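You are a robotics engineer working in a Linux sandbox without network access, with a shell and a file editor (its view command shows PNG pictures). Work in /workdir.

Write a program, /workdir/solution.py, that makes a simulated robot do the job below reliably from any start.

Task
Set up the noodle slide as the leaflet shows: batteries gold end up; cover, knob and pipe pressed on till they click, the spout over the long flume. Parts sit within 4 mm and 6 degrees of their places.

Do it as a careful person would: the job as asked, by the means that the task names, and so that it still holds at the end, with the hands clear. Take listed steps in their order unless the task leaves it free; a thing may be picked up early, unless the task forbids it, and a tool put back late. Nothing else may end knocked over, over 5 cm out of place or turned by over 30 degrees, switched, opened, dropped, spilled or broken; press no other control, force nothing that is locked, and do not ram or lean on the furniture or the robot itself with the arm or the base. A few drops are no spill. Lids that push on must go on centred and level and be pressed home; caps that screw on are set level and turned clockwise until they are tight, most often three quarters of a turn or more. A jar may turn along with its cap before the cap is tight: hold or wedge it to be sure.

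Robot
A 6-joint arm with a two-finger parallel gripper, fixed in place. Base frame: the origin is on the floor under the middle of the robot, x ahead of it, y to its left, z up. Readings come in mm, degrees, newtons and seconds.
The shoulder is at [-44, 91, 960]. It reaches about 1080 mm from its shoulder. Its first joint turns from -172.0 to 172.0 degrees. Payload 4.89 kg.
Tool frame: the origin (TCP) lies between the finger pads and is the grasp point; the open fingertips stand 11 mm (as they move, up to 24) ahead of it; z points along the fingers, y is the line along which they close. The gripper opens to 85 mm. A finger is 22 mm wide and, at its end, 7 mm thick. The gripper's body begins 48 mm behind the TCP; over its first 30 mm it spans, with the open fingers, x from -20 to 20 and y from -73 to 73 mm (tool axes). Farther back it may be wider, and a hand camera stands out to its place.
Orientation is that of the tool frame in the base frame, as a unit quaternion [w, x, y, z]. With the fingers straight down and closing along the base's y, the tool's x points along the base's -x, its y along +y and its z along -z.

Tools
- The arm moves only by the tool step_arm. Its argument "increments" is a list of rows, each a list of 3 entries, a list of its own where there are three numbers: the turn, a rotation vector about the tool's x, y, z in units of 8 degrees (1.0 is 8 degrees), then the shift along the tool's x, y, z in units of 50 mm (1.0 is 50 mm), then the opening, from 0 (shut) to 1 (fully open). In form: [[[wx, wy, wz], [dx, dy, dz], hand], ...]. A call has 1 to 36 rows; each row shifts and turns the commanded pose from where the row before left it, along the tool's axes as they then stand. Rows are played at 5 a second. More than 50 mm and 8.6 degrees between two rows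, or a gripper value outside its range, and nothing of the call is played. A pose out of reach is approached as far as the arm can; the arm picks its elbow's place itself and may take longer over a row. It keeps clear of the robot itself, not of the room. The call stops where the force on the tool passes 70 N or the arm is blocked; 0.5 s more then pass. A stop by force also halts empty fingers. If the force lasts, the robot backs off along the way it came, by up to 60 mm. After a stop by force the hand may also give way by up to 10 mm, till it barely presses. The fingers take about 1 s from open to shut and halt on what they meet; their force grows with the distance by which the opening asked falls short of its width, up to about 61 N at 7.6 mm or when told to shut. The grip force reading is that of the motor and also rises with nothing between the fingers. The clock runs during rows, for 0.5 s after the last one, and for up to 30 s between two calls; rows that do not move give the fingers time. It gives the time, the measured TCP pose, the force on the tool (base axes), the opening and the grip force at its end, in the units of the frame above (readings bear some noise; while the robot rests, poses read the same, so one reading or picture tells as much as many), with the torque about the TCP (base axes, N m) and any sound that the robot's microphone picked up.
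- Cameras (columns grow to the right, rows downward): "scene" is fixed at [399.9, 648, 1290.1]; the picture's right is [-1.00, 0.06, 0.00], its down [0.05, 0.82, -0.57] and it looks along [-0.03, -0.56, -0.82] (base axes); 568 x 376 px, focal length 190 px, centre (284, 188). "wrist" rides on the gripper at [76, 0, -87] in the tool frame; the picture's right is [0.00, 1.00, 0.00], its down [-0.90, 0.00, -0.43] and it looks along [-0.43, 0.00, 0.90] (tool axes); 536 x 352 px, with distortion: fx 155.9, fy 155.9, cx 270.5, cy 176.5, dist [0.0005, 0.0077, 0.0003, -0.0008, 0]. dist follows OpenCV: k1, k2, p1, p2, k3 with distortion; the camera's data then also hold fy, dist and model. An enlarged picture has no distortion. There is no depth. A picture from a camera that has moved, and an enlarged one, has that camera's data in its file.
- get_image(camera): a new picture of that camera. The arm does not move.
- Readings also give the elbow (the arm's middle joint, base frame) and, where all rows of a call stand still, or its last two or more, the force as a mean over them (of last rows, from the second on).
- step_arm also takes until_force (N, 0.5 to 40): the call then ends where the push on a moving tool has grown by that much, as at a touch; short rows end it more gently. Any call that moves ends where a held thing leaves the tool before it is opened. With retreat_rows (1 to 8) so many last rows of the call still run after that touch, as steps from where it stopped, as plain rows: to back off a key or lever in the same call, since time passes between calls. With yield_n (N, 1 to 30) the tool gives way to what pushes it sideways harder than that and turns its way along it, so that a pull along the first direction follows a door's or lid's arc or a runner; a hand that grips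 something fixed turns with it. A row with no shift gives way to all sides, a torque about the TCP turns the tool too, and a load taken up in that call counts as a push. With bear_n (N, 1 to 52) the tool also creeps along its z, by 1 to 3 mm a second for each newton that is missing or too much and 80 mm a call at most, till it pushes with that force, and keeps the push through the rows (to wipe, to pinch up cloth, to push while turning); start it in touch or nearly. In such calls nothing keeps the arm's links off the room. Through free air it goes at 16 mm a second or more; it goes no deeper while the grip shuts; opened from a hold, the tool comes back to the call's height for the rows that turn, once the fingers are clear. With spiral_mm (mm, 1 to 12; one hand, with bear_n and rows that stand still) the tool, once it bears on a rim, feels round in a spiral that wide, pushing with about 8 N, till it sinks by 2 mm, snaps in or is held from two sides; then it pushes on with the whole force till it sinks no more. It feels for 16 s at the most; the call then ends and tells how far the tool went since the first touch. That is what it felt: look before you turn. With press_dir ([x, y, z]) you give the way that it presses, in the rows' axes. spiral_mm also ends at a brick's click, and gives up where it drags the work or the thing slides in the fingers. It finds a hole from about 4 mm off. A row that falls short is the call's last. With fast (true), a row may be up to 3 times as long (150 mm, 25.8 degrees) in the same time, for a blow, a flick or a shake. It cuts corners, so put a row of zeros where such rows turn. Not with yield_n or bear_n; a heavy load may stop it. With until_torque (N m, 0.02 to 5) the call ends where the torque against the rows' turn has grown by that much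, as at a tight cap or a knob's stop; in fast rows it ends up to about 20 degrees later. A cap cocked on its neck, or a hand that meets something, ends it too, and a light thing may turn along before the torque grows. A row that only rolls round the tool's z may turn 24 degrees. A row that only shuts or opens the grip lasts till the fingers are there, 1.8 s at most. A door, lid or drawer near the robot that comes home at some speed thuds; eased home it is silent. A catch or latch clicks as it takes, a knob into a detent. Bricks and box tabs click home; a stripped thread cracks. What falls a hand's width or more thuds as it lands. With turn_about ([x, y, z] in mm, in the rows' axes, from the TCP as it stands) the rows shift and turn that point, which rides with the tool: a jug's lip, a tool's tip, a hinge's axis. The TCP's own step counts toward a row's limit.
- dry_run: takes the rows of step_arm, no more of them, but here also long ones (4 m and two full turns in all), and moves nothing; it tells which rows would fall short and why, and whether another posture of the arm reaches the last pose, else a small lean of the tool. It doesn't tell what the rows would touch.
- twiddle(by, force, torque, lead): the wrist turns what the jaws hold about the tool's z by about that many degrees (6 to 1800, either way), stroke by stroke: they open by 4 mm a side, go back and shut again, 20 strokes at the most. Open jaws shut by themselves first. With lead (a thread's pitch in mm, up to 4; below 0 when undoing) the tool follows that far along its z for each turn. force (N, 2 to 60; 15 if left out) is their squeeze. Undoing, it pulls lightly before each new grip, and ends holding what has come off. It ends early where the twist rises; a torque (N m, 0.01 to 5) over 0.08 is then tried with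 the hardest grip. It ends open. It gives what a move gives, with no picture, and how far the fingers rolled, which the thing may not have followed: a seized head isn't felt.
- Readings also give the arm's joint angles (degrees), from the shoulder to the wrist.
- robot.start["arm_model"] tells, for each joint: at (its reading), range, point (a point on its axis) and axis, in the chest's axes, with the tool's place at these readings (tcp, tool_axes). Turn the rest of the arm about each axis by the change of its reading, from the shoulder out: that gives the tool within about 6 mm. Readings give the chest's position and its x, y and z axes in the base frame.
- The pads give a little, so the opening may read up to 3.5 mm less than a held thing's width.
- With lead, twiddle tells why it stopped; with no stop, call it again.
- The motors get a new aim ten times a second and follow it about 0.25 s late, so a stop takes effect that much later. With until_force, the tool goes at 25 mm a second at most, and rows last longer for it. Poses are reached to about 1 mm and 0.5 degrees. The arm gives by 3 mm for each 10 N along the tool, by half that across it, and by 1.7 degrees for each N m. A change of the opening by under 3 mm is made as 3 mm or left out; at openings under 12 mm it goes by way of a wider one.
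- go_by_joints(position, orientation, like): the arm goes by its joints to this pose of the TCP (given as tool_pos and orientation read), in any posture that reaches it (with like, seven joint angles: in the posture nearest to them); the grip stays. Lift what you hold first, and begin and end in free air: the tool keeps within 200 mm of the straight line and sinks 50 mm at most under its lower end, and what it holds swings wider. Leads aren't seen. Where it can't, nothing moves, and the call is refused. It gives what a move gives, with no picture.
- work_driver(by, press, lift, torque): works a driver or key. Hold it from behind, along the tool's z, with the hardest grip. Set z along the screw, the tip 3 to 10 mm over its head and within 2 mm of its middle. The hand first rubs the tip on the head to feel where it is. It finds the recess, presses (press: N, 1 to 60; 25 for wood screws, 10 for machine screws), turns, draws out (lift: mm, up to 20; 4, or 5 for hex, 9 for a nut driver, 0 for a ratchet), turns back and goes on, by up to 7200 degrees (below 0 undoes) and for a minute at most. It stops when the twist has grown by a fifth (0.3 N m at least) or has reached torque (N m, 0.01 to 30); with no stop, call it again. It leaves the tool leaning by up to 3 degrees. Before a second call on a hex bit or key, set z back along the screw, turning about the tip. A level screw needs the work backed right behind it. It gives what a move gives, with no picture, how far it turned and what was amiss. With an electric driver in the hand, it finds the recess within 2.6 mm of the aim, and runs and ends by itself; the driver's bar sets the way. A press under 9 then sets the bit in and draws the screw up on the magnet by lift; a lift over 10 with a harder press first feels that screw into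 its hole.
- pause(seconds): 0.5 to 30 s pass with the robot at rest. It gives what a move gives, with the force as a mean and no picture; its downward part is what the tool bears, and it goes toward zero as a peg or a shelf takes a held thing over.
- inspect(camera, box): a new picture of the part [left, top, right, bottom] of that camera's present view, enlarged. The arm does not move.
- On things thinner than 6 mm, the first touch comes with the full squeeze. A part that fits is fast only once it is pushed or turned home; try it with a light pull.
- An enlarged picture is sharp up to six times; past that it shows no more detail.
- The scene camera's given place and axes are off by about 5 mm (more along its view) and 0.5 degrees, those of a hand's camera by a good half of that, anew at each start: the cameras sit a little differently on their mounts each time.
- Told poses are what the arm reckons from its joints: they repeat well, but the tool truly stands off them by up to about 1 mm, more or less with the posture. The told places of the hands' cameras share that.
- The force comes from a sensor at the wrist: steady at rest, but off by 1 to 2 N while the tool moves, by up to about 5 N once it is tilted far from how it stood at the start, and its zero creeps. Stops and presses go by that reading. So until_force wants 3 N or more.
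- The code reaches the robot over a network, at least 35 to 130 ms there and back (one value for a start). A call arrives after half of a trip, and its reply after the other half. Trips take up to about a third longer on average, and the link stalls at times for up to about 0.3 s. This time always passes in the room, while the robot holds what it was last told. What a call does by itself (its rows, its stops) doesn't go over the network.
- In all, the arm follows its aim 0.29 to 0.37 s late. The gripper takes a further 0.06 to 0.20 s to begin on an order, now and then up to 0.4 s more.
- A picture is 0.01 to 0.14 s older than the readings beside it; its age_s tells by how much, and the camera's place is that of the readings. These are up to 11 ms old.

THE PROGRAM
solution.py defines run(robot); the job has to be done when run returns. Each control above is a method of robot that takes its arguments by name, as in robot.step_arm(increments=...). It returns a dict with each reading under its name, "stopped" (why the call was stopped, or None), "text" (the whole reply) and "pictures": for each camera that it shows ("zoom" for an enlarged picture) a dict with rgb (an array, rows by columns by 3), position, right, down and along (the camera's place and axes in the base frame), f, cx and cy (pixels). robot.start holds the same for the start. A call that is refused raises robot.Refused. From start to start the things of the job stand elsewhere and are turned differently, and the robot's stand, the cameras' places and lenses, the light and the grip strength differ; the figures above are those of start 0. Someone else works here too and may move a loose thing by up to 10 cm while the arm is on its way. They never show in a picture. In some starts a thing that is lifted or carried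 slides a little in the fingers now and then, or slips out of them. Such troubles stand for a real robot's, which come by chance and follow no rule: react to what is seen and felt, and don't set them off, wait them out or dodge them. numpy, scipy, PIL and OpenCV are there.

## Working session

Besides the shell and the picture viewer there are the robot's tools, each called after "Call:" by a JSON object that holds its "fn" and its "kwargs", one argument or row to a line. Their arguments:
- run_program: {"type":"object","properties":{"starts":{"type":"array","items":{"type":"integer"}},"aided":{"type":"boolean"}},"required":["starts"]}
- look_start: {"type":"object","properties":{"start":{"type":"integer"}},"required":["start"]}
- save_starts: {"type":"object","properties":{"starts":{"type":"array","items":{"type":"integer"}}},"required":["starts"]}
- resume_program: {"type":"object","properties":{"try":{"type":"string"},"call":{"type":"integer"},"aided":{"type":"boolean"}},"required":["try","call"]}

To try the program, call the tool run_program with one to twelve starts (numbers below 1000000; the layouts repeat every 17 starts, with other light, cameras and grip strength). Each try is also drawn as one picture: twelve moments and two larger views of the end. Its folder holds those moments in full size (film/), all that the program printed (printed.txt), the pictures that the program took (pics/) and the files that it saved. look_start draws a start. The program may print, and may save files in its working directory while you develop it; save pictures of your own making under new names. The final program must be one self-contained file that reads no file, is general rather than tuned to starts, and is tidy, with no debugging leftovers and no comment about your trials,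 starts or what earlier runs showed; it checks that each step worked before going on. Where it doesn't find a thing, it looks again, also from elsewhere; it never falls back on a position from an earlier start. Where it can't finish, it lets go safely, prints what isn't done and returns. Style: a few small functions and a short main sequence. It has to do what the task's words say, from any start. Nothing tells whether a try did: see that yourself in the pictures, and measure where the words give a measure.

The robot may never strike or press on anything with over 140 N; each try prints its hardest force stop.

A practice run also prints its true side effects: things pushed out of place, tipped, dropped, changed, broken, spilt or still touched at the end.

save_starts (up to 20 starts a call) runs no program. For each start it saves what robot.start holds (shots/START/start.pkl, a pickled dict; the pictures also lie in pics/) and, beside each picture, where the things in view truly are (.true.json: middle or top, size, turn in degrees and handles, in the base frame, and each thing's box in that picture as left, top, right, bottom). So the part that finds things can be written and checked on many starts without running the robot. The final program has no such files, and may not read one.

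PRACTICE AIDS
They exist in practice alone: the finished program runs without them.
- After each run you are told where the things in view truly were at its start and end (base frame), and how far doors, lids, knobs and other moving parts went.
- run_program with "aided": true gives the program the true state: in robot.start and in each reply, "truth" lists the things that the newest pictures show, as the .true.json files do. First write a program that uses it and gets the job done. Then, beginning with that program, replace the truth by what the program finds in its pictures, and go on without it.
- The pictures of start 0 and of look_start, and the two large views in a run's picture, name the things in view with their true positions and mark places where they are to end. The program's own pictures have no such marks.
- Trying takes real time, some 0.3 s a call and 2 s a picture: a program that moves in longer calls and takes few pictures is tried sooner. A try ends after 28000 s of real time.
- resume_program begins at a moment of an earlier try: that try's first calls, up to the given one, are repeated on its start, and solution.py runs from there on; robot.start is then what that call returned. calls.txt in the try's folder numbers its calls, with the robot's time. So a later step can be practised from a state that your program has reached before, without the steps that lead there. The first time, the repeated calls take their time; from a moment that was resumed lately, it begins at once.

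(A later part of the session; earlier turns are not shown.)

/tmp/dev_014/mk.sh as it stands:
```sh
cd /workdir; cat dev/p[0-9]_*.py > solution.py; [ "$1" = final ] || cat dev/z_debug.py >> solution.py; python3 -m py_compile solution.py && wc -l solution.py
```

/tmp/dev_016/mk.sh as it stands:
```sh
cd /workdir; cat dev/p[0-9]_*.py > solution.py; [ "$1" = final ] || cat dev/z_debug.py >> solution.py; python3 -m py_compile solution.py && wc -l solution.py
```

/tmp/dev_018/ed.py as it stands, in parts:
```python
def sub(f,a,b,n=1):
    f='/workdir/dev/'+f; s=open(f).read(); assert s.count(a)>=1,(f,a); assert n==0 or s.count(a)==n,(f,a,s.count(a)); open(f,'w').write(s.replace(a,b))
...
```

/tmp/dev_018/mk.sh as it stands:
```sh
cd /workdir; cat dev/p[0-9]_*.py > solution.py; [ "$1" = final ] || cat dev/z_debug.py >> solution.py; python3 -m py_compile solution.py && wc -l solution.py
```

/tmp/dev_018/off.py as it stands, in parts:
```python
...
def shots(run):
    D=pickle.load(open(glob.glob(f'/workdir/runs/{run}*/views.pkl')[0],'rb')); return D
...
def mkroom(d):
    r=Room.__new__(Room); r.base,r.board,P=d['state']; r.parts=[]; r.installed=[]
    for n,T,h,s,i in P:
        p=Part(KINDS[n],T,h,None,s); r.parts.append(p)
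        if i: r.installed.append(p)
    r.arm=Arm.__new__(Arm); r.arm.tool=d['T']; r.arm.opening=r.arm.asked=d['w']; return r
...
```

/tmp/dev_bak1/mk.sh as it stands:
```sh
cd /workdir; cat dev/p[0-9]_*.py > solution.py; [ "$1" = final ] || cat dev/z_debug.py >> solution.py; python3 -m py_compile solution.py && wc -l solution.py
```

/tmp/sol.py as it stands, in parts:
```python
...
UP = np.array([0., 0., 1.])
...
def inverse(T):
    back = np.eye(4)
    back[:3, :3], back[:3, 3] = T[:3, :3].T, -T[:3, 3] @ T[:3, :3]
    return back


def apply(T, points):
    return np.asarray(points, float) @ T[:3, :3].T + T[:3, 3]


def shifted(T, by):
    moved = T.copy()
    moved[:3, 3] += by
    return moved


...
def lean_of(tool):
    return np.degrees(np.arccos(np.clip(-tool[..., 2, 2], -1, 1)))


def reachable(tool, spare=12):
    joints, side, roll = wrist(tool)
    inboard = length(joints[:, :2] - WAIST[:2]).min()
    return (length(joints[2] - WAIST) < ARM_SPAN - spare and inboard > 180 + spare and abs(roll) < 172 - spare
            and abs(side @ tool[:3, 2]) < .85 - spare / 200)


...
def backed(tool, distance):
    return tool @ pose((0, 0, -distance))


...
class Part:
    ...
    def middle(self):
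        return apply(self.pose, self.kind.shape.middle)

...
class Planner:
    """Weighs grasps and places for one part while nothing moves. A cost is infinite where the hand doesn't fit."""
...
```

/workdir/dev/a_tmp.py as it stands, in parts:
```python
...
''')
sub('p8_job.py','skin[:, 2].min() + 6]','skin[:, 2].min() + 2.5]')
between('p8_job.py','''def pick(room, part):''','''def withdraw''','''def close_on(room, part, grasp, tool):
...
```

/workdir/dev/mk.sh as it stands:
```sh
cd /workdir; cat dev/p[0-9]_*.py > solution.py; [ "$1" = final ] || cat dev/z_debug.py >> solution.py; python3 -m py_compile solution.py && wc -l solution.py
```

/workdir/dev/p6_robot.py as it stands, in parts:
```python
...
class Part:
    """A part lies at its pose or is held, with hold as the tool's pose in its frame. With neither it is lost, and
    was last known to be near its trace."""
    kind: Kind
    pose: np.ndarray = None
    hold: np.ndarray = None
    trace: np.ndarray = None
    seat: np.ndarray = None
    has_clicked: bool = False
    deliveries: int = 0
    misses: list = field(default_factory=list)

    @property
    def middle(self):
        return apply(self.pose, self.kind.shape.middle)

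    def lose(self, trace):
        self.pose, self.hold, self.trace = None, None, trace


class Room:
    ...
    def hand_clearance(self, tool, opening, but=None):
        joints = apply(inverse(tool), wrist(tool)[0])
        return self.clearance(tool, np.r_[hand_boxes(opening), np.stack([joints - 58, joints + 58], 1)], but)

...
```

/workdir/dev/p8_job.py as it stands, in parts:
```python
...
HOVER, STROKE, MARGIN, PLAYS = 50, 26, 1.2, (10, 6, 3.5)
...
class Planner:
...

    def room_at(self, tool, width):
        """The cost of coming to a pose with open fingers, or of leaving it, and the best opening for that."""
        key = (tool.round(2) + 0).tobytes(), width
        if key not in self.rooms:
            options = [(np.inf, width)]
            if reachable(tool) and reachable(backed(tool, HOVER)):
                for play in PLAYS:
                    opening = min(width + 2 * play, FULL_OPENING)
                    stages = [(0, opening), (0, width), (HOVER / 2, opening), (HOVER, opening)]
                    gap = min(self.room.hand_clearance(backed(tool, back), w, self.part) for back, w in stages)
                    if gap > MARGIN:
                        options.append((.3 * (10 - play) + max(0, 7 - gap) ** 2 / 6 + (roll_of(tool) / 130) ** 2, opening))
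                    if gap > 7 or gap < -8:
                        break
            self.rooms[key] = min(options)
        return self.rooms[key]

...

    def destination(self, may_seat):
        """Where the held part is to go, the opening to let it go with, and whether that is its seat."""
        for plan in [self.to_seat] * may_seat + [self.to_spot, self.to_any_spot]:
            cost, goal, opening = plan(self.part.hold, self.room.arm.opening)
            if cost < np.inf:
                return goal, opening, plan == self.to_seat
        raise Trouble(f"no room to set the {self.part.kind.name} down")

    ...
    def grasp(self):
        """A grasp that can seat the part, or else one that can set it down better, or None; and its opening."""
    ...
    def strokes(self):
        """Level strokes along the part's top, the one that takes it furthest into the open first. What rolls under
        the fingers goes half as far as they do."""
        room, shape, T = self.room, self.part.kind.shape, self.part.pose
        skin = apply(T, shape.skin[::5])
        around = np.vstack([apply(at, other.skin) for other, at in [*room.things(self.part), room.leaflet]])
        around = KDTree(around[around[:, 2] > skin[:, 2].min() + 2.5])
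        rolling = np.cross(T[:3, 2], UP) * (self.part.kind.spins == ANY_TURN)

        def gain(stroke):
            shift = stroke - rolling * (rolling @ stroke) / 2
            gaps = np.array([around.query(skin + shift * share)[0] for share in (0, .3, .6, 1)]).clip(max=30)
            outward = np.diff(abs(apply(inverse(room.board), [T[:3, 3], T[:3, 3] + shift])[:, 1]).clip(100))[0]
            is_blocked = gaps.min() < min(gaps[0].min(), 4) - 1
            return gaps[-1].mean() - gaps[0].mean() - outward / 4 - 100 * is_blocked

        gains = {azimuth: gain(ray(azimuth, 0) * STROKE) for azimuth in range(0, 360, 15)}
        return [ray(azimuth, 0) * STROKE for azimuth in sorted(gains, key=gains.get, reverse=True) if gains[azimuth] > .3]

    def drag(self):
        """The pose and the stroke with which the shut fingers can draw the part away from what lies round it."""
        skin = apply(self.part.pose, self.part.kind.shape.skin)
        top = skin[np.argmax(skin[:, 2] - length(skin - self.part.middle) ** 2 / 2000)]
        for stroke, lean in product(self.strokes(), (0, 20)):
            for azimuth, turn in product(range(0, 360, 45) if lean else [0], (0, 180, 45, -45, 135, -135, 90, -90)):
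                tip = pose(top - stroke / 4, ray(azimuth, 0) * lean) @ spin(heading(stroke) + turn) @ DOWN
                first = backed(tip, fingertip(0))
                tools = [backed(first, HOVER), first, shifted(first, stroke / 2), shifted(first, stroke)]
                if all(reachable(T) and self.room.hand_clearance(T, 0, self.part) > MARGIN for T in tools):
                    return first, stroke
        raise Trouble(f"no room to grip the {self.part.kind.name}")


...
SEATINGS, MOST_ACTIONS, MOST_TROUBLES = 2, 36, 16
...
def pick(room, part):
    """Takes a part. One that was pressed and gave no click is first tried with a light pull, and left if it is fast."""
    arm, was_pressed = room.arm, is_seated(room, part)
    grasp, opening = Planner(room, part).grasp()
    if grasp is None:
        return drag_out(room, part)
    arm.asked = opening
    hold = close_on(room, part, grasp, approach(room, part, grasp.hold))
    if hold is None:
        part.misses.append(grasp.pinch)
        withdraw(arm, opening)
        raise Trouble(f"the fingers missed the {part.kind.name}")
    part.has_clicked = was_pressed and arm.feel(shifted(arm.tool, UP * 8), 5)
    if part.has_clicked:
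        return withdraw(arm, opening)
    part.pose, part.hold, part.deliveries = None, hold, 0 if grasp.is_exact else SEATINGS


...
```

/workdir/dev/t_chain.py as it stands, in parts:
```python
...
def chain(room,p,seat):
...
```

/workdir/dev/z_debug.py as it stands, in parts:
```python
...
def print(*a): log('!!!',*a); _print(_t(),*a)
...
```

```bash
cd /workdir/dev && rm -rf /tmp/dev_020 && mkdir /tmp/dev_020 && cp p?_*.py /tmp/dev_020 && python3 - <<'E'
from ed import *
sub('p8_job.py','''                    if gap > MARGIN:
                        options.append''','''                    if gap > MARGIN and self.has_headroom(tool, opening):
                        options.append''')
sub('p8_job.py','''    def room_at(self, tool, width):''','''    def has_headroom(self, tool, opening):
        """Whether a leaning hand can rise straight up from a pose, and from where it hovers before it."""
        above = (shifted(backed(tool, back), UP * rise) for rise in (30, 60, 90, 120) for back in (0, HOVER))
        return lean_of(tool) < 10 or all(self.room.hand_clearance(T, opening, self.part) > MARGIN for T in above)

    def room_at(self, tool, width):''')
sub('p8_job.py','''    def destination(self, may_seat):''','''    def to_origin(self, hold, width):
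        cost, opening = self.room_at(shifted(self.part.origin @ hold, UP * 6), width)
        return cost, self.part.origin, opening

    def destination(self, may_seat):''')
sub('p8_job.py','[self.to_spot, self.to_any_spot]:','[self.to_spot, self.to_any_spot, self.to_origin]:')
sub('p8_job.py','''    part.pose, part.hold, part.deliveries = None, hold, 0 if grasp.is_exact else SEATINGS
''','''    part.origin, part.pose, part.hold = part.pose, None, hold
    part.deliveries = 0 if grasp.is_exact else SEATINGS
''')
sub('p8_job.py','''            outward = np.diff(abs(apply(inverse(room.board), [T[:3, 3], T[:3, 3] + shift])[:, 1]).clip(100))[0]
            is_blocked = gaps.min() < min(gaps[0].min(), 4) - 1
            return gaps[-1].mean() - gaps[0].mean() - outward / 4 - 100 * is_blocked
''','''            before, after = abs(apply(inverse(room.board), self.part.middle + np.outer((0, 1), shift))[:, 1]).clip(100)
            if gaps.min() < min(gaps[0].min(), 4) - 1 or after > max(before + 1, 140):
                return -np.inf
            return gaps[-1].mean() - gaps[0].mean() - (after - before) / 4
''')
sub('p8_job.py','''        """Level strokes along the part's top, the one that takes it furthest into the open first. What rolls under
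        the fingers goes half as far as they do."""''','''        """Level strokes along the part's top that keep it off the board's edge, the one that takes it furthest into
        the open first. What rolls under the fingers goes half as far as they do."""''')
sub('p8_job.py','''                if all(reachable(T) and self.room.hand_clearance(T, 0, self.part) > MARGIN for T in tools):
                    return first, stroke''','''                is_clear = all(reachable(T) and self.room.hand_clearance(T, 0, self.part) > MARGIN for T in tools)
                if is_clear and self.has_headroom(first, 0):
                    return first, stroke''')
sub('p6_robot.py','''    """A part lies at its pose or is held, with hold as the tool's pose in its frame. With neither it is lost, and
    was last known to be near its trace."""''','''    """A part lies at its pose, or was taken from its origin and is held, with hold as the tool's pose in its frame.
    With neither it is lost, and was last known to be near its trace."""''')
sub('p6_robot.py','''    hold: np.ndarray = None
    trace: np.ndarray = None
    seat: np.ndarray = None
''','''    hold: np.ndarray = None
    trace: np.ndarray = None
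    seat: np.ndarray = None
    origin: np.ndarray = None
''')
E
cat t_chain.py t_rolled.py
```

```text
# plans pick / set-down chains for parts that lie anywhere
from off import *
import cProfile
def chain(room,p,seat):
    out=[]; p.seat=seat
    for k in range(9):
        g,o=Planner(room,p).grasp()
        if g is None:
            a,s=Planner(room,p).drag(); roll=np.cross(p.pose[:3,2],UP)*(p.kind.spins==ANY_TURN)
            p.pose=shifted(p.pose,s-roll*(roll@s)/2); out.append('drag%.0f/%.0f'%(heading(s),lean_of(a))); continue
        tool=p.pose@g.hold
        ex=g.is_exact; g=g.squeezed; p.hold,p.pose=g.hold,None; room.arm.tool=tool; room.arm.opening=g.width; P=Planner(room,p)
        c,goal,_=P.to_seat(g.hold,g.width) if ex else (np.inf,0,0); how='seat'
        if c==np.inf: c,goal,_=P.to_spot(g.hold,g.width); how='spot'
        room.arm.move=lambda *a,**k: None
        room.carry(shifted(goal@g.hold,UP*(20+p.kind.lead*(how=='seat'))))
        out.append('w%.0f s%d l%.0f>%s'%(g.width,g.slant,lean_of(tool),'SEAT' if how=='seat' else '(%.0f,%.0f)t%.0f'%(*goal[:2,3],tilt_of(goal))))
        p.hold,p.pose=None,goal
        if how=='seat': return out
    return out+['LOOP']
def state_for(D,name):
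    i=[i for i,d in enumerate(D) if d['tag']=='locate '+name][0]; return mkroom(D[i])
if __name__=='__main__':
  rng=np.random.default_rng(int(sys.argv[1])); runs=['015_start44','015_start47','015_start38','015_start49','015_start50']; DD={r:shots(r) for r in runs}
  for name in sys.argv[3:]:
    name=name.replace('_',' ')
    for n in range(int(sys.argv[2])):
        run=runs[rng.integers(len(runs))]; room=state_for(DD[run],name)
        p=[q for q in room.parts if q.kind.name==name and q not in room.installed][0]; seat=[s for k,s in STEPS if k==name][0]
        for _ in range(300):
            lie=[l for l in p.kind.lies if l[0]!=20][rng.integers(len([l for l in p.kind.lies if l[0]!=20]))]
            if lie[0]==0 and rng.random()<.8 or lie[0]>100 and rng.random()<.7: continue
            T=room.board@pose((rng.uniform(-430,430),rng.uniform(-160,150),0))@spin(rng.uniform(0,360))@pitch(lie[0])@spin(lie[1])
            x,y,_=apply(inverse(room.base),T[:3,3]); z=room.board[2,3]+16*(abs(x)<165 and abs(y)<105)
            T=shifted(T,UP*(z-apply(T,p.kind.shape.corners)[:,2].min()))
            if room.clearance(shifted(T,UP*2),p.kind.shape.box[None],p)>1 or min(KDTree(np.vstack([apply(A,s.skin) for s,A in room.things(p)])).query(apply(shifted(T,UP*2),p.kind.shape.skin))[0])>1.5: break
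        p.pose=T; t=time.process_time(); m=p.middle
        try: r=' '.join(chain(room,p,seat))
        except Trouble as e: r='FAIL '+str(e)
        print(name,run[-2:],lie,m.round().tolist(),'r%.0f'%length((m-WAIST)[:2]),r,'%.0fs'%(time.process_time()-t),flush=True)
# parts dropped on the way to their seat that then roll till they meet something
from t_chain import *
from multiprocessing import Pool
RUNS=['018_start62','018_start63','018_start64','018_start66','018_start67','018_start73','018_start76','018_start82','018_start137']
def states(run):
    D=shots(run); out={}
    for d in D:
        if d['tag'] and d['tag'].startswith('pick '):
            d=dict(d); d['rgb']=None; out.setdefault(d['tag'][5:],[]).append(d)
    return out
import os
if not os.path.exists('/tmp/states.pkl'): pickle.dump({r:states(r) for r in RUNS},open('/tmp/states.pkl','wb'))
ST=pickle.load(open('/tmp/states.pkl','rb'))
def case(name,seed):
    rng=np.random.default_rng(seed); run=RUNS[rng.integers(len(RUNS))]; ds=ST[run][name]; d=ds[rng.integers(len(ds))]; room=mkroom(d)
    p=min([q for q in room.parts if q.kind.name==name and q not in room.installed],key=lambda q:length(q.middle-d['T'][:3,3]))
    seat=p.seat; a,b=p.middle,(room.base@seat)[:3,3]
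    tree=KDTree(np.vstack([apply(A,s.skin) for s,A in room.things(p)]+[apply(room.board@LEAFLET_PLACE,LEAFLET.skin)]))
    def rest(T):
        m=apply(T,p.kind.shape.middle); x,y,_=apply(inverse(room.base),m); u,v,_=apply(inverse(room.board),m)
        z=room.board[2,3]+16*(abs(x)<170 and abs(y)<110)-12*(abs(u)>440 or abs(v)>165)
        return shifted(T,UP*(z-apply(T,p.kind.shape.corners)[:,2].min()))
    def free(T):
        pts=apply(T,p.kind.shape.skin); b=apply(inverse(room.board),pts)
        if ((abs(b[:,0])<440)&(abs(b[:,1])<165)&(b[:,2]<-1)).any() or b[:,1].min()<-205: return False
        return tree.query(pts+UP*3,distance_upper_bound=3)[0].min()>1.6
    lies=[l for l in p.kind.lies if l[0]!=20]
    for _ in range(3000):
        lie=lies[rng.integers(len(lies))]
        if lie[0]==0 and rng.random()<.7 or lie[0]>100 and rng.random()<.85: continue
        tilt=83.3 if name=='cup' and lie[0]==90 else lie[0]
        at=a+rng.uniform(0,1)*(b-a)+rng.normal(0,25,3)
        T=rest(pose(at)@spin(rng.uniform(0,360))@pitch(tilt)@spin(lie[1])@pose(-p.kind.shape.middle))
        if free(T): break
    if lie[0]==90 and p.kind.spins==ANY_TURN:
        dirn=np.cross(T[:3,2],UP)*rng.choice([-1,1])
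        for _ in range(int(rng.exponential(90)/2)):
            N=rest(shifted(T,dirn*2))
            if N[2,3]>T[2,3]+1: break
            if N[2,3]<T[2,3]-1:
                N=rest(shifted(T,dirn*30))
            if not free(N): break
            T=N
    p.pose=T; return room,p,seat,run,lie
def one(job):
    name,seed=job; room,p,seat,run,lie=case(name,seed); t=time.process_time(); m=p.middle
    try: r=' '.join(chain(room,p,seat))
    except Trouble as e: r='FAIL '+str(e)
    return name,seed,run[9:],lie,apply(inverse(room.base),m).round().tolist(),'r%.0f'%length((m-WAIST)[:2]),r,round(time.process_time()-t)
if __name__=='__main__':
    n=int(sys.argv[1]); names=[a.replace('_',' ') for a in sys.argv[2:]] or list(KINDS)
    with Pool(os.cpu_count()) as pool:
        for name in names:
            R=pool.map(one,[(name,s) for s in range(n)],1); bad=[r for r in R if 'SEAT' not in r[6]]
            print('==',name,'bad %d/%d'%(len(bad),n),'picks %.2f'%np.mean([r[6].count('>') for r in R if r not in bad]),'cpu %.1f max %d'%(np.mean([r[7] for r in R]),max(r[7] for r in R)),flush=True)
            for r in bad[:8]: print('  ',*r[1:],flush=True)
```

```bash
cd /workdir/dev && export OMP_NUM_THREADS=1 && cat > /tmp/a.py <<'E'
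import sys; sys.path.insert(0,'/workdir/dev')
from t_chain import *
D=shots('020_start6'); room=mkroom(D[271]); p=min([q for q in room.parts if q.kind.name=='cup'],key=lambda q:q.middle[0])
print(chain(room,p,p.seat))
for run,i in (('020_start4',78),('020_start12',112)):
    D=shots(run); room=mkroom(D[i]); p=room.held; k=room.parts.index(p)
    j=max(j for j in range(i) if D[j]['tag'].startswith('pick')); p.origin=mkroom(D[j]).parts[k].pose; room.arm.opening=3
    goal,o,s=Planner(room,p).destination(False); print(goal[:3,3],p.origin[:3,3],o,s)
E
python3 /tmp/a.py; timeout 560 python3 t_rolled.py 24 cup pipe
```

```text
['w56 s75 l38>(555,-219)t0', 'w56 s0 l0>SEAT']
== cup bad 0/24 picks 1.62 cpu 2.8 max 6
== pipe bad 0/24 picks 1.96 cpu 4.7 max 14Traceback (most recent call last):
  File "/tmp/a.py", line 7, in <module>
    j=max(j for j in range(i) if D[j]['tag'].startswith('pick')); p.origin=mkroom(D[j]).parts[k].pose; room.arm.opening=3
  File "/tmp/a.py", line 7, in <genexpr>
    j=max(j for j in range(i) if D[j]['tag'].startswith('pick')); p.origin=mkroom(D[j]).parts[k].pose; room.arm.opening=3
                                 ^^^^^^^^^^^^^^^^^^^^^^
AttributeError: 'NoneType' object has no attribute 'startswith'
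```

```bash
cd /workdir/dev && export OMP_NUM_THREADS=1 && sed -i "s/if D\[j\]\['tag'\].startswith/if (D[j]['tag'] or '').startswith/" /tmp/a.py && python3 /tmp/a.py; cat p1_space.py p2_shapes.py
```

```text
['w56 s75 l38>(555,-219)t0', 'w56 s0 l0>SEAT']
[677.38205759 -64.32037688 743.4707663 ] [677.38205759 -64.32037688 743.4707663 ] 23 False
[ 634.0928466  -184.66835527  742.93587034] [ 634.0928466  -184.66835527  742.93587034] 23 False
"""Sets up the noodle slide in the leaflet's order.

Every part is found by fitting its model to the hand camera's pictures, taken with a grasp that suits both where it
lies and where it goes, measured again in the fingers, seated by feel, and looked at once more in its place.
Lengths are in mm and angles in degrees. A pose is a 4 x 4 matrix in the robot's base frame.
"""
from contextlib import suppress
from dataclasses import dataclass, field
from functools import cache, cached_property
from itertools import product, repeat

import cv2
import numpy as np
from scipy import ndimage
from scipy.linalg import block_diag
from scipy.spatial import KDTree
from scipy.spatial.transform import Rotation

# ---------------------------------------------------------------- poses

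UP = np.array([0., 0., 1.])


class Trouble(Exception):
    """A step didn't go as planned."""


class FellShort(Trouble):
    """The arm stopped short of a pose, with nothing in its way."""


def pose(at=(0, 0, 0), turn=(0, 0, 0)):
    """The pose with this place and this rotation vector."""
    T = np.eye(4)
    T[:3, :3], T[:3, 3] = cv2.Rodrigues(np.radians(np.array(turn, float)))[0], at
    return T


def spin(angle):
    return pose(turn=(0, 0, angle))


def pitch(angle):
    return pose(turn=(0, angle, 0))


def inverse(T):
    back = np.eye(4)
    back[:3, :3], back[:3, 3] = T[:3, :3].T, -T[:3, 3] @ T[:3, :3]
    return back


def apply(T, points):
    return np.asarray(points, float) @ T[:3, :3].T + T[:3, 3]


def shifted(T, by):
    moved = T.copy()
    moved[:3, 3] += by
    return moved


def turned(T, turn, about):
    return pose(about, turn) @ shifted(T, -np.asarray(about))


def turn_of(T):
    return Rotation.from_matrix(T[:3, :3]).as_rotvec(degrees=True)


def length(v):
    return np.linalg.norm(v, axis=-1)


def angle_between(a, b):
    return np.degrees(np.arctan2(length(np.cross(a, b)), np.dot(a, b)))


def tilt_of(T):
    return angle_between(T[:3, 2], UP)


def turn_onto(a, b):
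    """The shortest turn that brings direction a onto direction b."""
    axis = np.cross(a, b)
    return axis / max(length(axis), 1e-9) * angle_between(a, b)


def heading(v):
    return np.degrees(np.arctan2(v[1], v[0]))


def wrapped(angle):
    return (angle + 180) % 360 - 180


DOWN = pitch(180)


# ---------------------------------------------------------------- models of the parts

GREY, WHITE, RED, GOLD, LIME, GREEN, BLUE, BLUE_OR_WHITE, WOOD = COLOURS = range(9)


@dataclass
class Piece:
    """A surface through rings of corners; it faces outward where the rings run anticlockwise and rise."""
    rings: np.ndarray
    colour: int

    @property
    def corners(self):
        return self.rings.reshape(-1, 3)

    @property
    def faces(self):
        rings, n = self.rings.shape[:2]
        a = np.arange((rings - 1) * n)
        b = a - a % n + (a + 1) % n
        return np.r_[np.c_[a, b, b + n], np.c_[a, b + n, a + n]]


def lathe(colour, profile, at=np.eye(4), sides=24):
    """A round piece from its profile of (radius, height)."""
    a = np.arange(sides) * 2 * np.pi / sides
    rings = [np.c_[np.cos(a), np.sin(a), np.ones(sides)] * (max(r, .01), max(r, .01), z) for r, z in profile]
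    return Piece(apply(at, rings), colour)


def oblong(colour, profile, at=np.eye(4)):
    """A four-sided piece from its profile of (half length, half width, height)."""
    signs = np.array([(-1, -1, 1), (1, -1, 1), (1, 1, 1), (-1, 1, 1)])
    return Piece(apply(at, [signs * (max(x, .01), max(y, .01), z) for x, y, z in profile]), colour)


def block(colour, x, y, z):
    half = (x[1] - x[0]) / 2, (y[1] - y[0]) / 2
    profile = [(0, 0, z[0]), (*half, z[0]), (*half, z[1]), (0, 0, z[1])]
    return oblong(colour, profile, pose((np.mean(x), np.mean(y), 0)))


def peg(colour, x, y, radius, foot, top, bevel=1.):
    profile = [(radius, foot), (radius, top - bevel), (radius - bevel, top), (0, top)]
    return lathe(colour, profile, pose((x, y, 0)), 16)


def ring(x, y, inner, outer):
    return lathe(WHITE, [(outer, 16), (outer, 19.6), (inner, 19.6), (inner, 16)], pose((x, y, 0)), 48)


TROUGH = pose((0, 0, 48), (0, 6, 0))


def flume(colour, back, front, span):
    """A sloping U-shaped trough, closed at the back, on two sockets that are span apart."""
    a = np.linspace(0, np.pi, 11)
    outer, inner = (np.r_[[(-r - .5, 0)], np.c_[-np.cos(a) * r, -7.4 - np.sin(a) * r], [(r + .5, 0)]] for r in (18.8, 15.8))
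    shut, midway = outer / 1e4, (outer + inner) / 2
    cuts = [(back, shut * 10, shut), (back, outer, shut), (back + 4, outer, shut), (back + 4, outer, inner),
            (front, outer, inner), (front, midway * 1.0005, midway * .9995)]
    rings = [np.c_[np.full(26, x), np.r_[outside, inside[::-1]]] for x, outside, inside in cuts]
    feet = [lathe(colour, [(6.5, 0), (15.6, 0), (15.6, 14), (8, 23 - x * .105)], pose((x, 0, 0)), 20)
            for x in (-span / 2, span / 2)]
    return [Piece(apply(TROUGH, rings), colour), *feet]


def pillar(colour, height):
    body = lathe(colour, [(7, 0), (12, 0), (12, height), (0, height)])
    return [body, peg(colour, 0, 0, 5, height, height + 11, 2)]


class Shape:
    """A rigid model. Its origin is the middle of its foot and its z axis points up when it stands."""

    def __init__(self, pieces):
        self.pieces = pieces
        starts = np.cumsum([0] + [len(p.corners) for p in pieces])
        self.corners = np.vstack([p.corners for p in pieces])
        self.faces = np.vstack([p.faces + start for p, start in zip(pieces, starts)])
        self.face_colours = np.concatenate([np.full(len(p.faces), p.colour) for p in pieces])
        self.box = np.array([self.corners.min(0), self.corners.max(0)])
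        self.middle = self.box.mean(0)
        self.radius = length(self.corners - self.middle).max()

    @cached_property
    def edges(self):
        """The edges that can show as lines: their ends, their two faces, and whether they are creases."""
        a, b, c = self.corners[self.faces].transpose(1, 0, 2)
        normals = np.cross(b - a, c - a)
        normals /= np.maximum(length(normals), 1e-12)[:, None]
        beside = {}
        for face, (i, j, k) in enumerate(self.faces.tolist()):
            for ends in ((i, j), (j, k), (k, i)):
                beside.setdefault(tuple(sorted(ends)), []).append(face)
        ends, sides = np.array(list(beside)), np.array([(f[0], f[-1]) for f in beside.values()])
        flatness = np.where(sides[:, 0] == sides[:, 1], 0, (normals[sides[:, 0]] * normals[sides[:, 1]]).sum(1))
        keep = (flatness < .9999) & (length(self.corners[ends[:, 0]] - self.corners[ends[:, 1]]) > .3)
        return ends[keep], sides[keep], flatness[keep] < .8

    @cached_property
    def patches(self):
        """Equal patches that make up the surface: their middles, their areas as outward vectors, their colours."""
        corners, chance = self.corners[self.faces], np.random.default_rng(0)
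        areas = np.cross(corners[:, 1] - corners[:, 0], corners[:, 2] - corners[:, 0]) / 2
        size = length(areas).sum() / 300
        face = np.searchsorted(np.cumsum(length(areas)), (np.arange(300) + .5) * size)
        middles = (corners[face] * chance.dirichlet((1, 1, 1), 300)[..., None]).sum(1)
        return middles, areas[face] * size / length(areas[face])[:, None], self.face_colours[face]

    @cached_property
    def skin(self):
        """Points all over the surface, about 3 mm apart."""
        points = []
        for a, b, c in self.corners[self.faces]:
            n = int(max(length(b - a), length(c - b), length(a - c)) / 2) + 1
            u, v = np.array([(i, j) for i in range(n + 1) for j in range(n + 1 - i)]).T / n
            points.append(a + u[:, None] * (b - a) + v[:, None] * (c - a))
        points = np.vstack(points)
        return points[np.unique(np.round(points / 2.5), axis=0, return_index=True)[1]]


BOARD_THICKNESS, PLATE, HOUSING = 12, 16, 56
WELLS = [(-149.5, 26), (-118.5, 26)]
LIGHT_PEGS = [(46, 20.6), (108.4, 62.2)]
DARK_PEGS = [(-60, 75), (45, 75)]
CUP_RINGS = [(60, -72), (132, -72)]
BASIN_RING, SHAFT, OUTLET = (-40, -45), (140, 0), (-145, 78)

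BOARD = Shape([block(WOOD, (-440, 440), (-165, 165), (-BOARD_THICKNESS, 0))])
LEAFLET = Shape([block(WHITE, (-214, 214), (0, 4), (-14, 292))])
BASE = Shape([block(GREY, (-170, 170), (-110, 110), (2, PLATE)), block(GREY, (-168, -100), (4, 104), (PLATE, HOUSING)),
              *[lathe(GREY, [(13.75, HOUSING), (0, HOUSING)], pose((*xy, 0))) for xy in WELLS],
              *[peg(LIME, *xy, 6, PLATE, 33, 1.5) for xy in LIGHT_PEGS],
              *[peg(GREEN, *xy, 6, PLATE, 33, 1.5) for xy in DARK_PEGS],
              peg(WHITE, *OUTLET, 6, HOUSING, 68), peg(WHITE, *SHAFT, 3, PLATE, 25.5, .7),
              ring(*BASIN_RING, 47.1, 51.1), *[ring(*xy, 24.1, 28.1) for xy in CUP_RINGS]])
BATTERY = Shape([lathe(BLUE, [(0, 0), (13, 0), (13, 33)]), lathe(GOLD, [(13, 33), (13, 47.7), (0, 47.7)])])
KNOB = Shape([lathe(RED, [(0, 8), (3.8, 8), (3.8, 0), (13, 0), (13, 16), (11, 18), (0, 18)])])
COVER = Shape([oblong(WHITE, [(0, 0, 22.6), (30, 15, 22.6), (30, 15, 0), (33, 18, 0), (33, 18, 25.6), (0, 0, 25.6)])])
BASIN = Shape([lathe(GOLD, [(0, 0), (45, 0), (45, 5.5), (60, 20), (60, 48), (57, 48), (57, 21), (42, 6), (0, 6)],
                     sides=40)])
STRAINER = Shape([lathe(WHITE, [(0, 0), (48.4, 0), (55, 21.6), (61.2, 21.6), (61.2, 24.5), (52.5, 24.5), (48.8, 2.4),
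                                (0, 2.4)], sides=40), peg(WHITE, 0, 0, 8, 2.4, 36, 2)])
SHORT_PILLAR, TALL_PILLAR = Shape(pillar(LIME, 48)), Shape(pillar(GREEN, 105))
SHORT_SIZE, LONG_SIZE = (-85, 113, 75), (-105.5, 134.5, 105)
SHORT_FLUME, LONG_FLUME = Shape(flume(LIME, *SHORT_SIZE)), Shape(flume(GREEN, *LONG_SIZE))
PIPE = Shape([lathe(GOLD, [(7, 0), (18, 0), (18, 12), (11, 12)]), lathe(GOLD, [(11, 12), (11, 150), (0, 150)]),
              lathe(GOLD, [(7, 10), (7, 53.5), (0, 53.5)], pose((0, 0, 142), (0, 95, 0)), 16)])
CUP = Shape([lathe(BLUE, [(0, 0), (22.3, 0), (27.8, 46.3)], sides=32),
             lathe(BLUE_OR_WHITE, [(27.8, 46.3), (26.6, 46.3)], sides=32),
             lathe(WHITE, [(26.6, 46.3), (21, 11), (20, 7.5), (17.5, 5), (14, 4), (0, 4)], sides=32)])


# ---------------------------------------------------------------- the kinds of parts, and the leaflet's steps

ANY_TURN, HALF_TURNS, ONE_WAY = range(0, 360, 10), (0, 180), (0,)


@dataclass(eq=False)
class Pinch:
    """A place to grip: the fingers close along the frame's y and their tips pass its origin by depth. Where the part
    gives way to the squeeze, it ends up in another pinch."""
    frame: np.ndarray
    width: float
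    depth: float
    cost: float = 0
    ends_in: "Pinch" = None


def pinches(point, width, depth, turns=ANY_TURN, cost=0):
    return [Pinch(pose(point) @ spin(turn), width, depth, cost) for turn in turns]


def round_pinches(width, depth, costs):
    """Pinches from all sides of a round part, at the heights for which costs are given."""
    return [pinch for z, cost in costs.items() for pinch in pinches((0, 0, z), width, depth, cost=cost)]


def wall_pinch(rim, cant, turn, cost):
    """Fingers that are canted against a flume's wall roll the flume till the wall lies flat between them."""
    aside = 12 * np.tan(np.radians(cant))
    frame = rim @ pose(turn=(-cant, 0, 0)) @ pose((0, aside / 2, 0)) @ spin(turn)
    return Pinch(frame, 3 + aside, 12, cost + cant / 4, wall_pinch(rim, 0, turn, cost) if cant else None)


def flume_pinches(back, front, span):
    """Across the trough; for a flume that lies far off or has fallen over, also on a wall or on a foot."""
    found = [pinch for x in (-span / 2, span / 2) for pinch in pinches((x, 0, 7), 30, 7, (90, 270), 6)]
    for x in (13, -20, 46, -50, 76, back + 18, front - 14):
        found += pinches((x, 0, 44 - .105 * x), 38, 12, HALF_TURNS, abs(x - 13) / 12)
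        for side, cant, turn in product(HALF_TURNS, (19, 34), HALF_TURNS):
            rim = TROUGH @ pose((x, 0, 0)) @ spin(side) @ pose((0, 17.8, 0), (-6, 0, 0))
            found.append(wall_pinch(rim, cant, turn, abs(x - 13) / 12))
    return found


@dataclass(eq=False)
class Kind:
    """Spins are the turns about z that leave a part the same, lies are the (tilt, roll) at which it may rest, and
    lead is how far it goes down into its seat."""
    name: str
    shape: Shape
    colours: tuple
    spins: tuple
    lies: list
    pinches: list
    lead: float
    clicks: bool = False
    squeeze: float = 10


ROUND_LIES = [(0, 0), (20, 0), (90, 0), (180, 0)]
FLUME_LIES = [(0, 0), (85, 90), (85, -90), (180, 0)]
KINDS = {kind.name: kind for kind in [
    Kind("basin", BASIN, (GOLD,), ANY_TURN, [(0, 0), (180, 0)],
         [Pinch(spin(turn) @ p.frame, 3, 12) for turn in ANY_TURN for p in pinches((0, 58.5, 40), 3, 12, HALF_TURNS)], 4),
    Kind("strainer", STRAINER, (WHITE,), ANY_TURN, [(0, 0), (170, 0)], pinches((0, 0, 26), 16, 12), 25),
    Kind("long flume", LONG_FLUME, (GREEN,), ONE_WAY, FLUME_LIES, flume_pinches(*LONG_SIZE), 11),
    Kind("short flume", SHORT_FLUME, (LIME,), ONE_WAY, FLUME_LIES, flume_pinches(*SHORT_SIZE), 11),
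    Kind("pipe", PIPE, (GOLD,), ONE_WAY, [(0, 0), *product([90], range(0, 360, 30))],
         round_pinches(22, 8, {125: 0, 100: .4, 75: .8, 50: 1.2, 28: 3}), 12, clicks=True),
    Kind("tall pillar", TALL_PILLAR, (GREEN,), ANY_TURN, [(0, 0), (90, 0)],
         round_pinches(24, 10, {90: 0, 60: 1, 32: 2, 8: 3}), 17),
    Kind("short pillar", SHORT_PILLAR, (LIME,), ANY_TURN, [(0, 0), (90, 0)],
         round_pinches(24, 10, {38: 0, 22: 2, 6: 3}), 17),
    Kind("battery", BATTERY, (GOLD, BLUE), ANY_TURN, ROUND_LIES, round_pinches(26, 5, {40: 0, 26: 2, 10: 3}), 30),
    Kind("cup", CUP, (BLUE,), ANY_TURN, ROUND_LIES, round_pinches(56, 12, {42: 0}) + round_pinches(49, 8, {12: 3}), 4,
         squeeze=6),
    Kind("knob", KNOB, (RED,), ANY_TURN, ROUND_LIES, round_pinches(26, 6, {11: 0, 15: 2, 4: 3}), 10, clicks=True),
    Kind("cover", COVER, (WHITE,), HALF_TURNS, [(0, 0), *product([20], (0, 45, 90, 135)), (90, 0), (90, 90), (180, 0)],
         [p for z, cost in ((16, 0), (8, 3)) for width, turns in ((36, HALF_TURNS), (66, (90, 270)))
          for p in pinches((0, 0, z), width, 8, turns, cost + 2 * (width > 36))], 20, clicks=True)]}


def flume_seat(pegs, height):
    closed, opened = np.array(pegs)
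    return pose((*(closed + opened) / 2, PLATE + height)) @ spin(heading(opened - closed))


STEPS = [*[("battery", pose((*xy, 26))) for xy in WELLS],
         ("cover", pose((*np.mean(WELLS, 0), HOUSING))),
         ("knob", pose((*SHAFT, PLATE))),
         ("basin", pose((*BASIN_RING, PLATE))),
         ("strainer", pose((*BASIN_RING, 42))),
         *[("short pillar", pose((*xy, PLATE))) for xy in LIGHT_PEGS],
         *[("tall pillar", pose((*xy, PLATE))) for xy in DARK_PEGS],
         ("short flume", flume_seat(LIGHT_PEGS[::-1], 48)),
         ("long flume", flume_seat(DARK_PEGS, 105)),
         ("pipe", pose((*OUTLET, HOUSING))),
         *[("cup", pose((*xy, PLATE))) for xy in CUP_RINGS]]
COVERED = ("battery", "basin", "short pillar", "tall pillar")
```

```bash
cd /workdir && sh dev/mk.sh
```

```text
1823 solution.py
```

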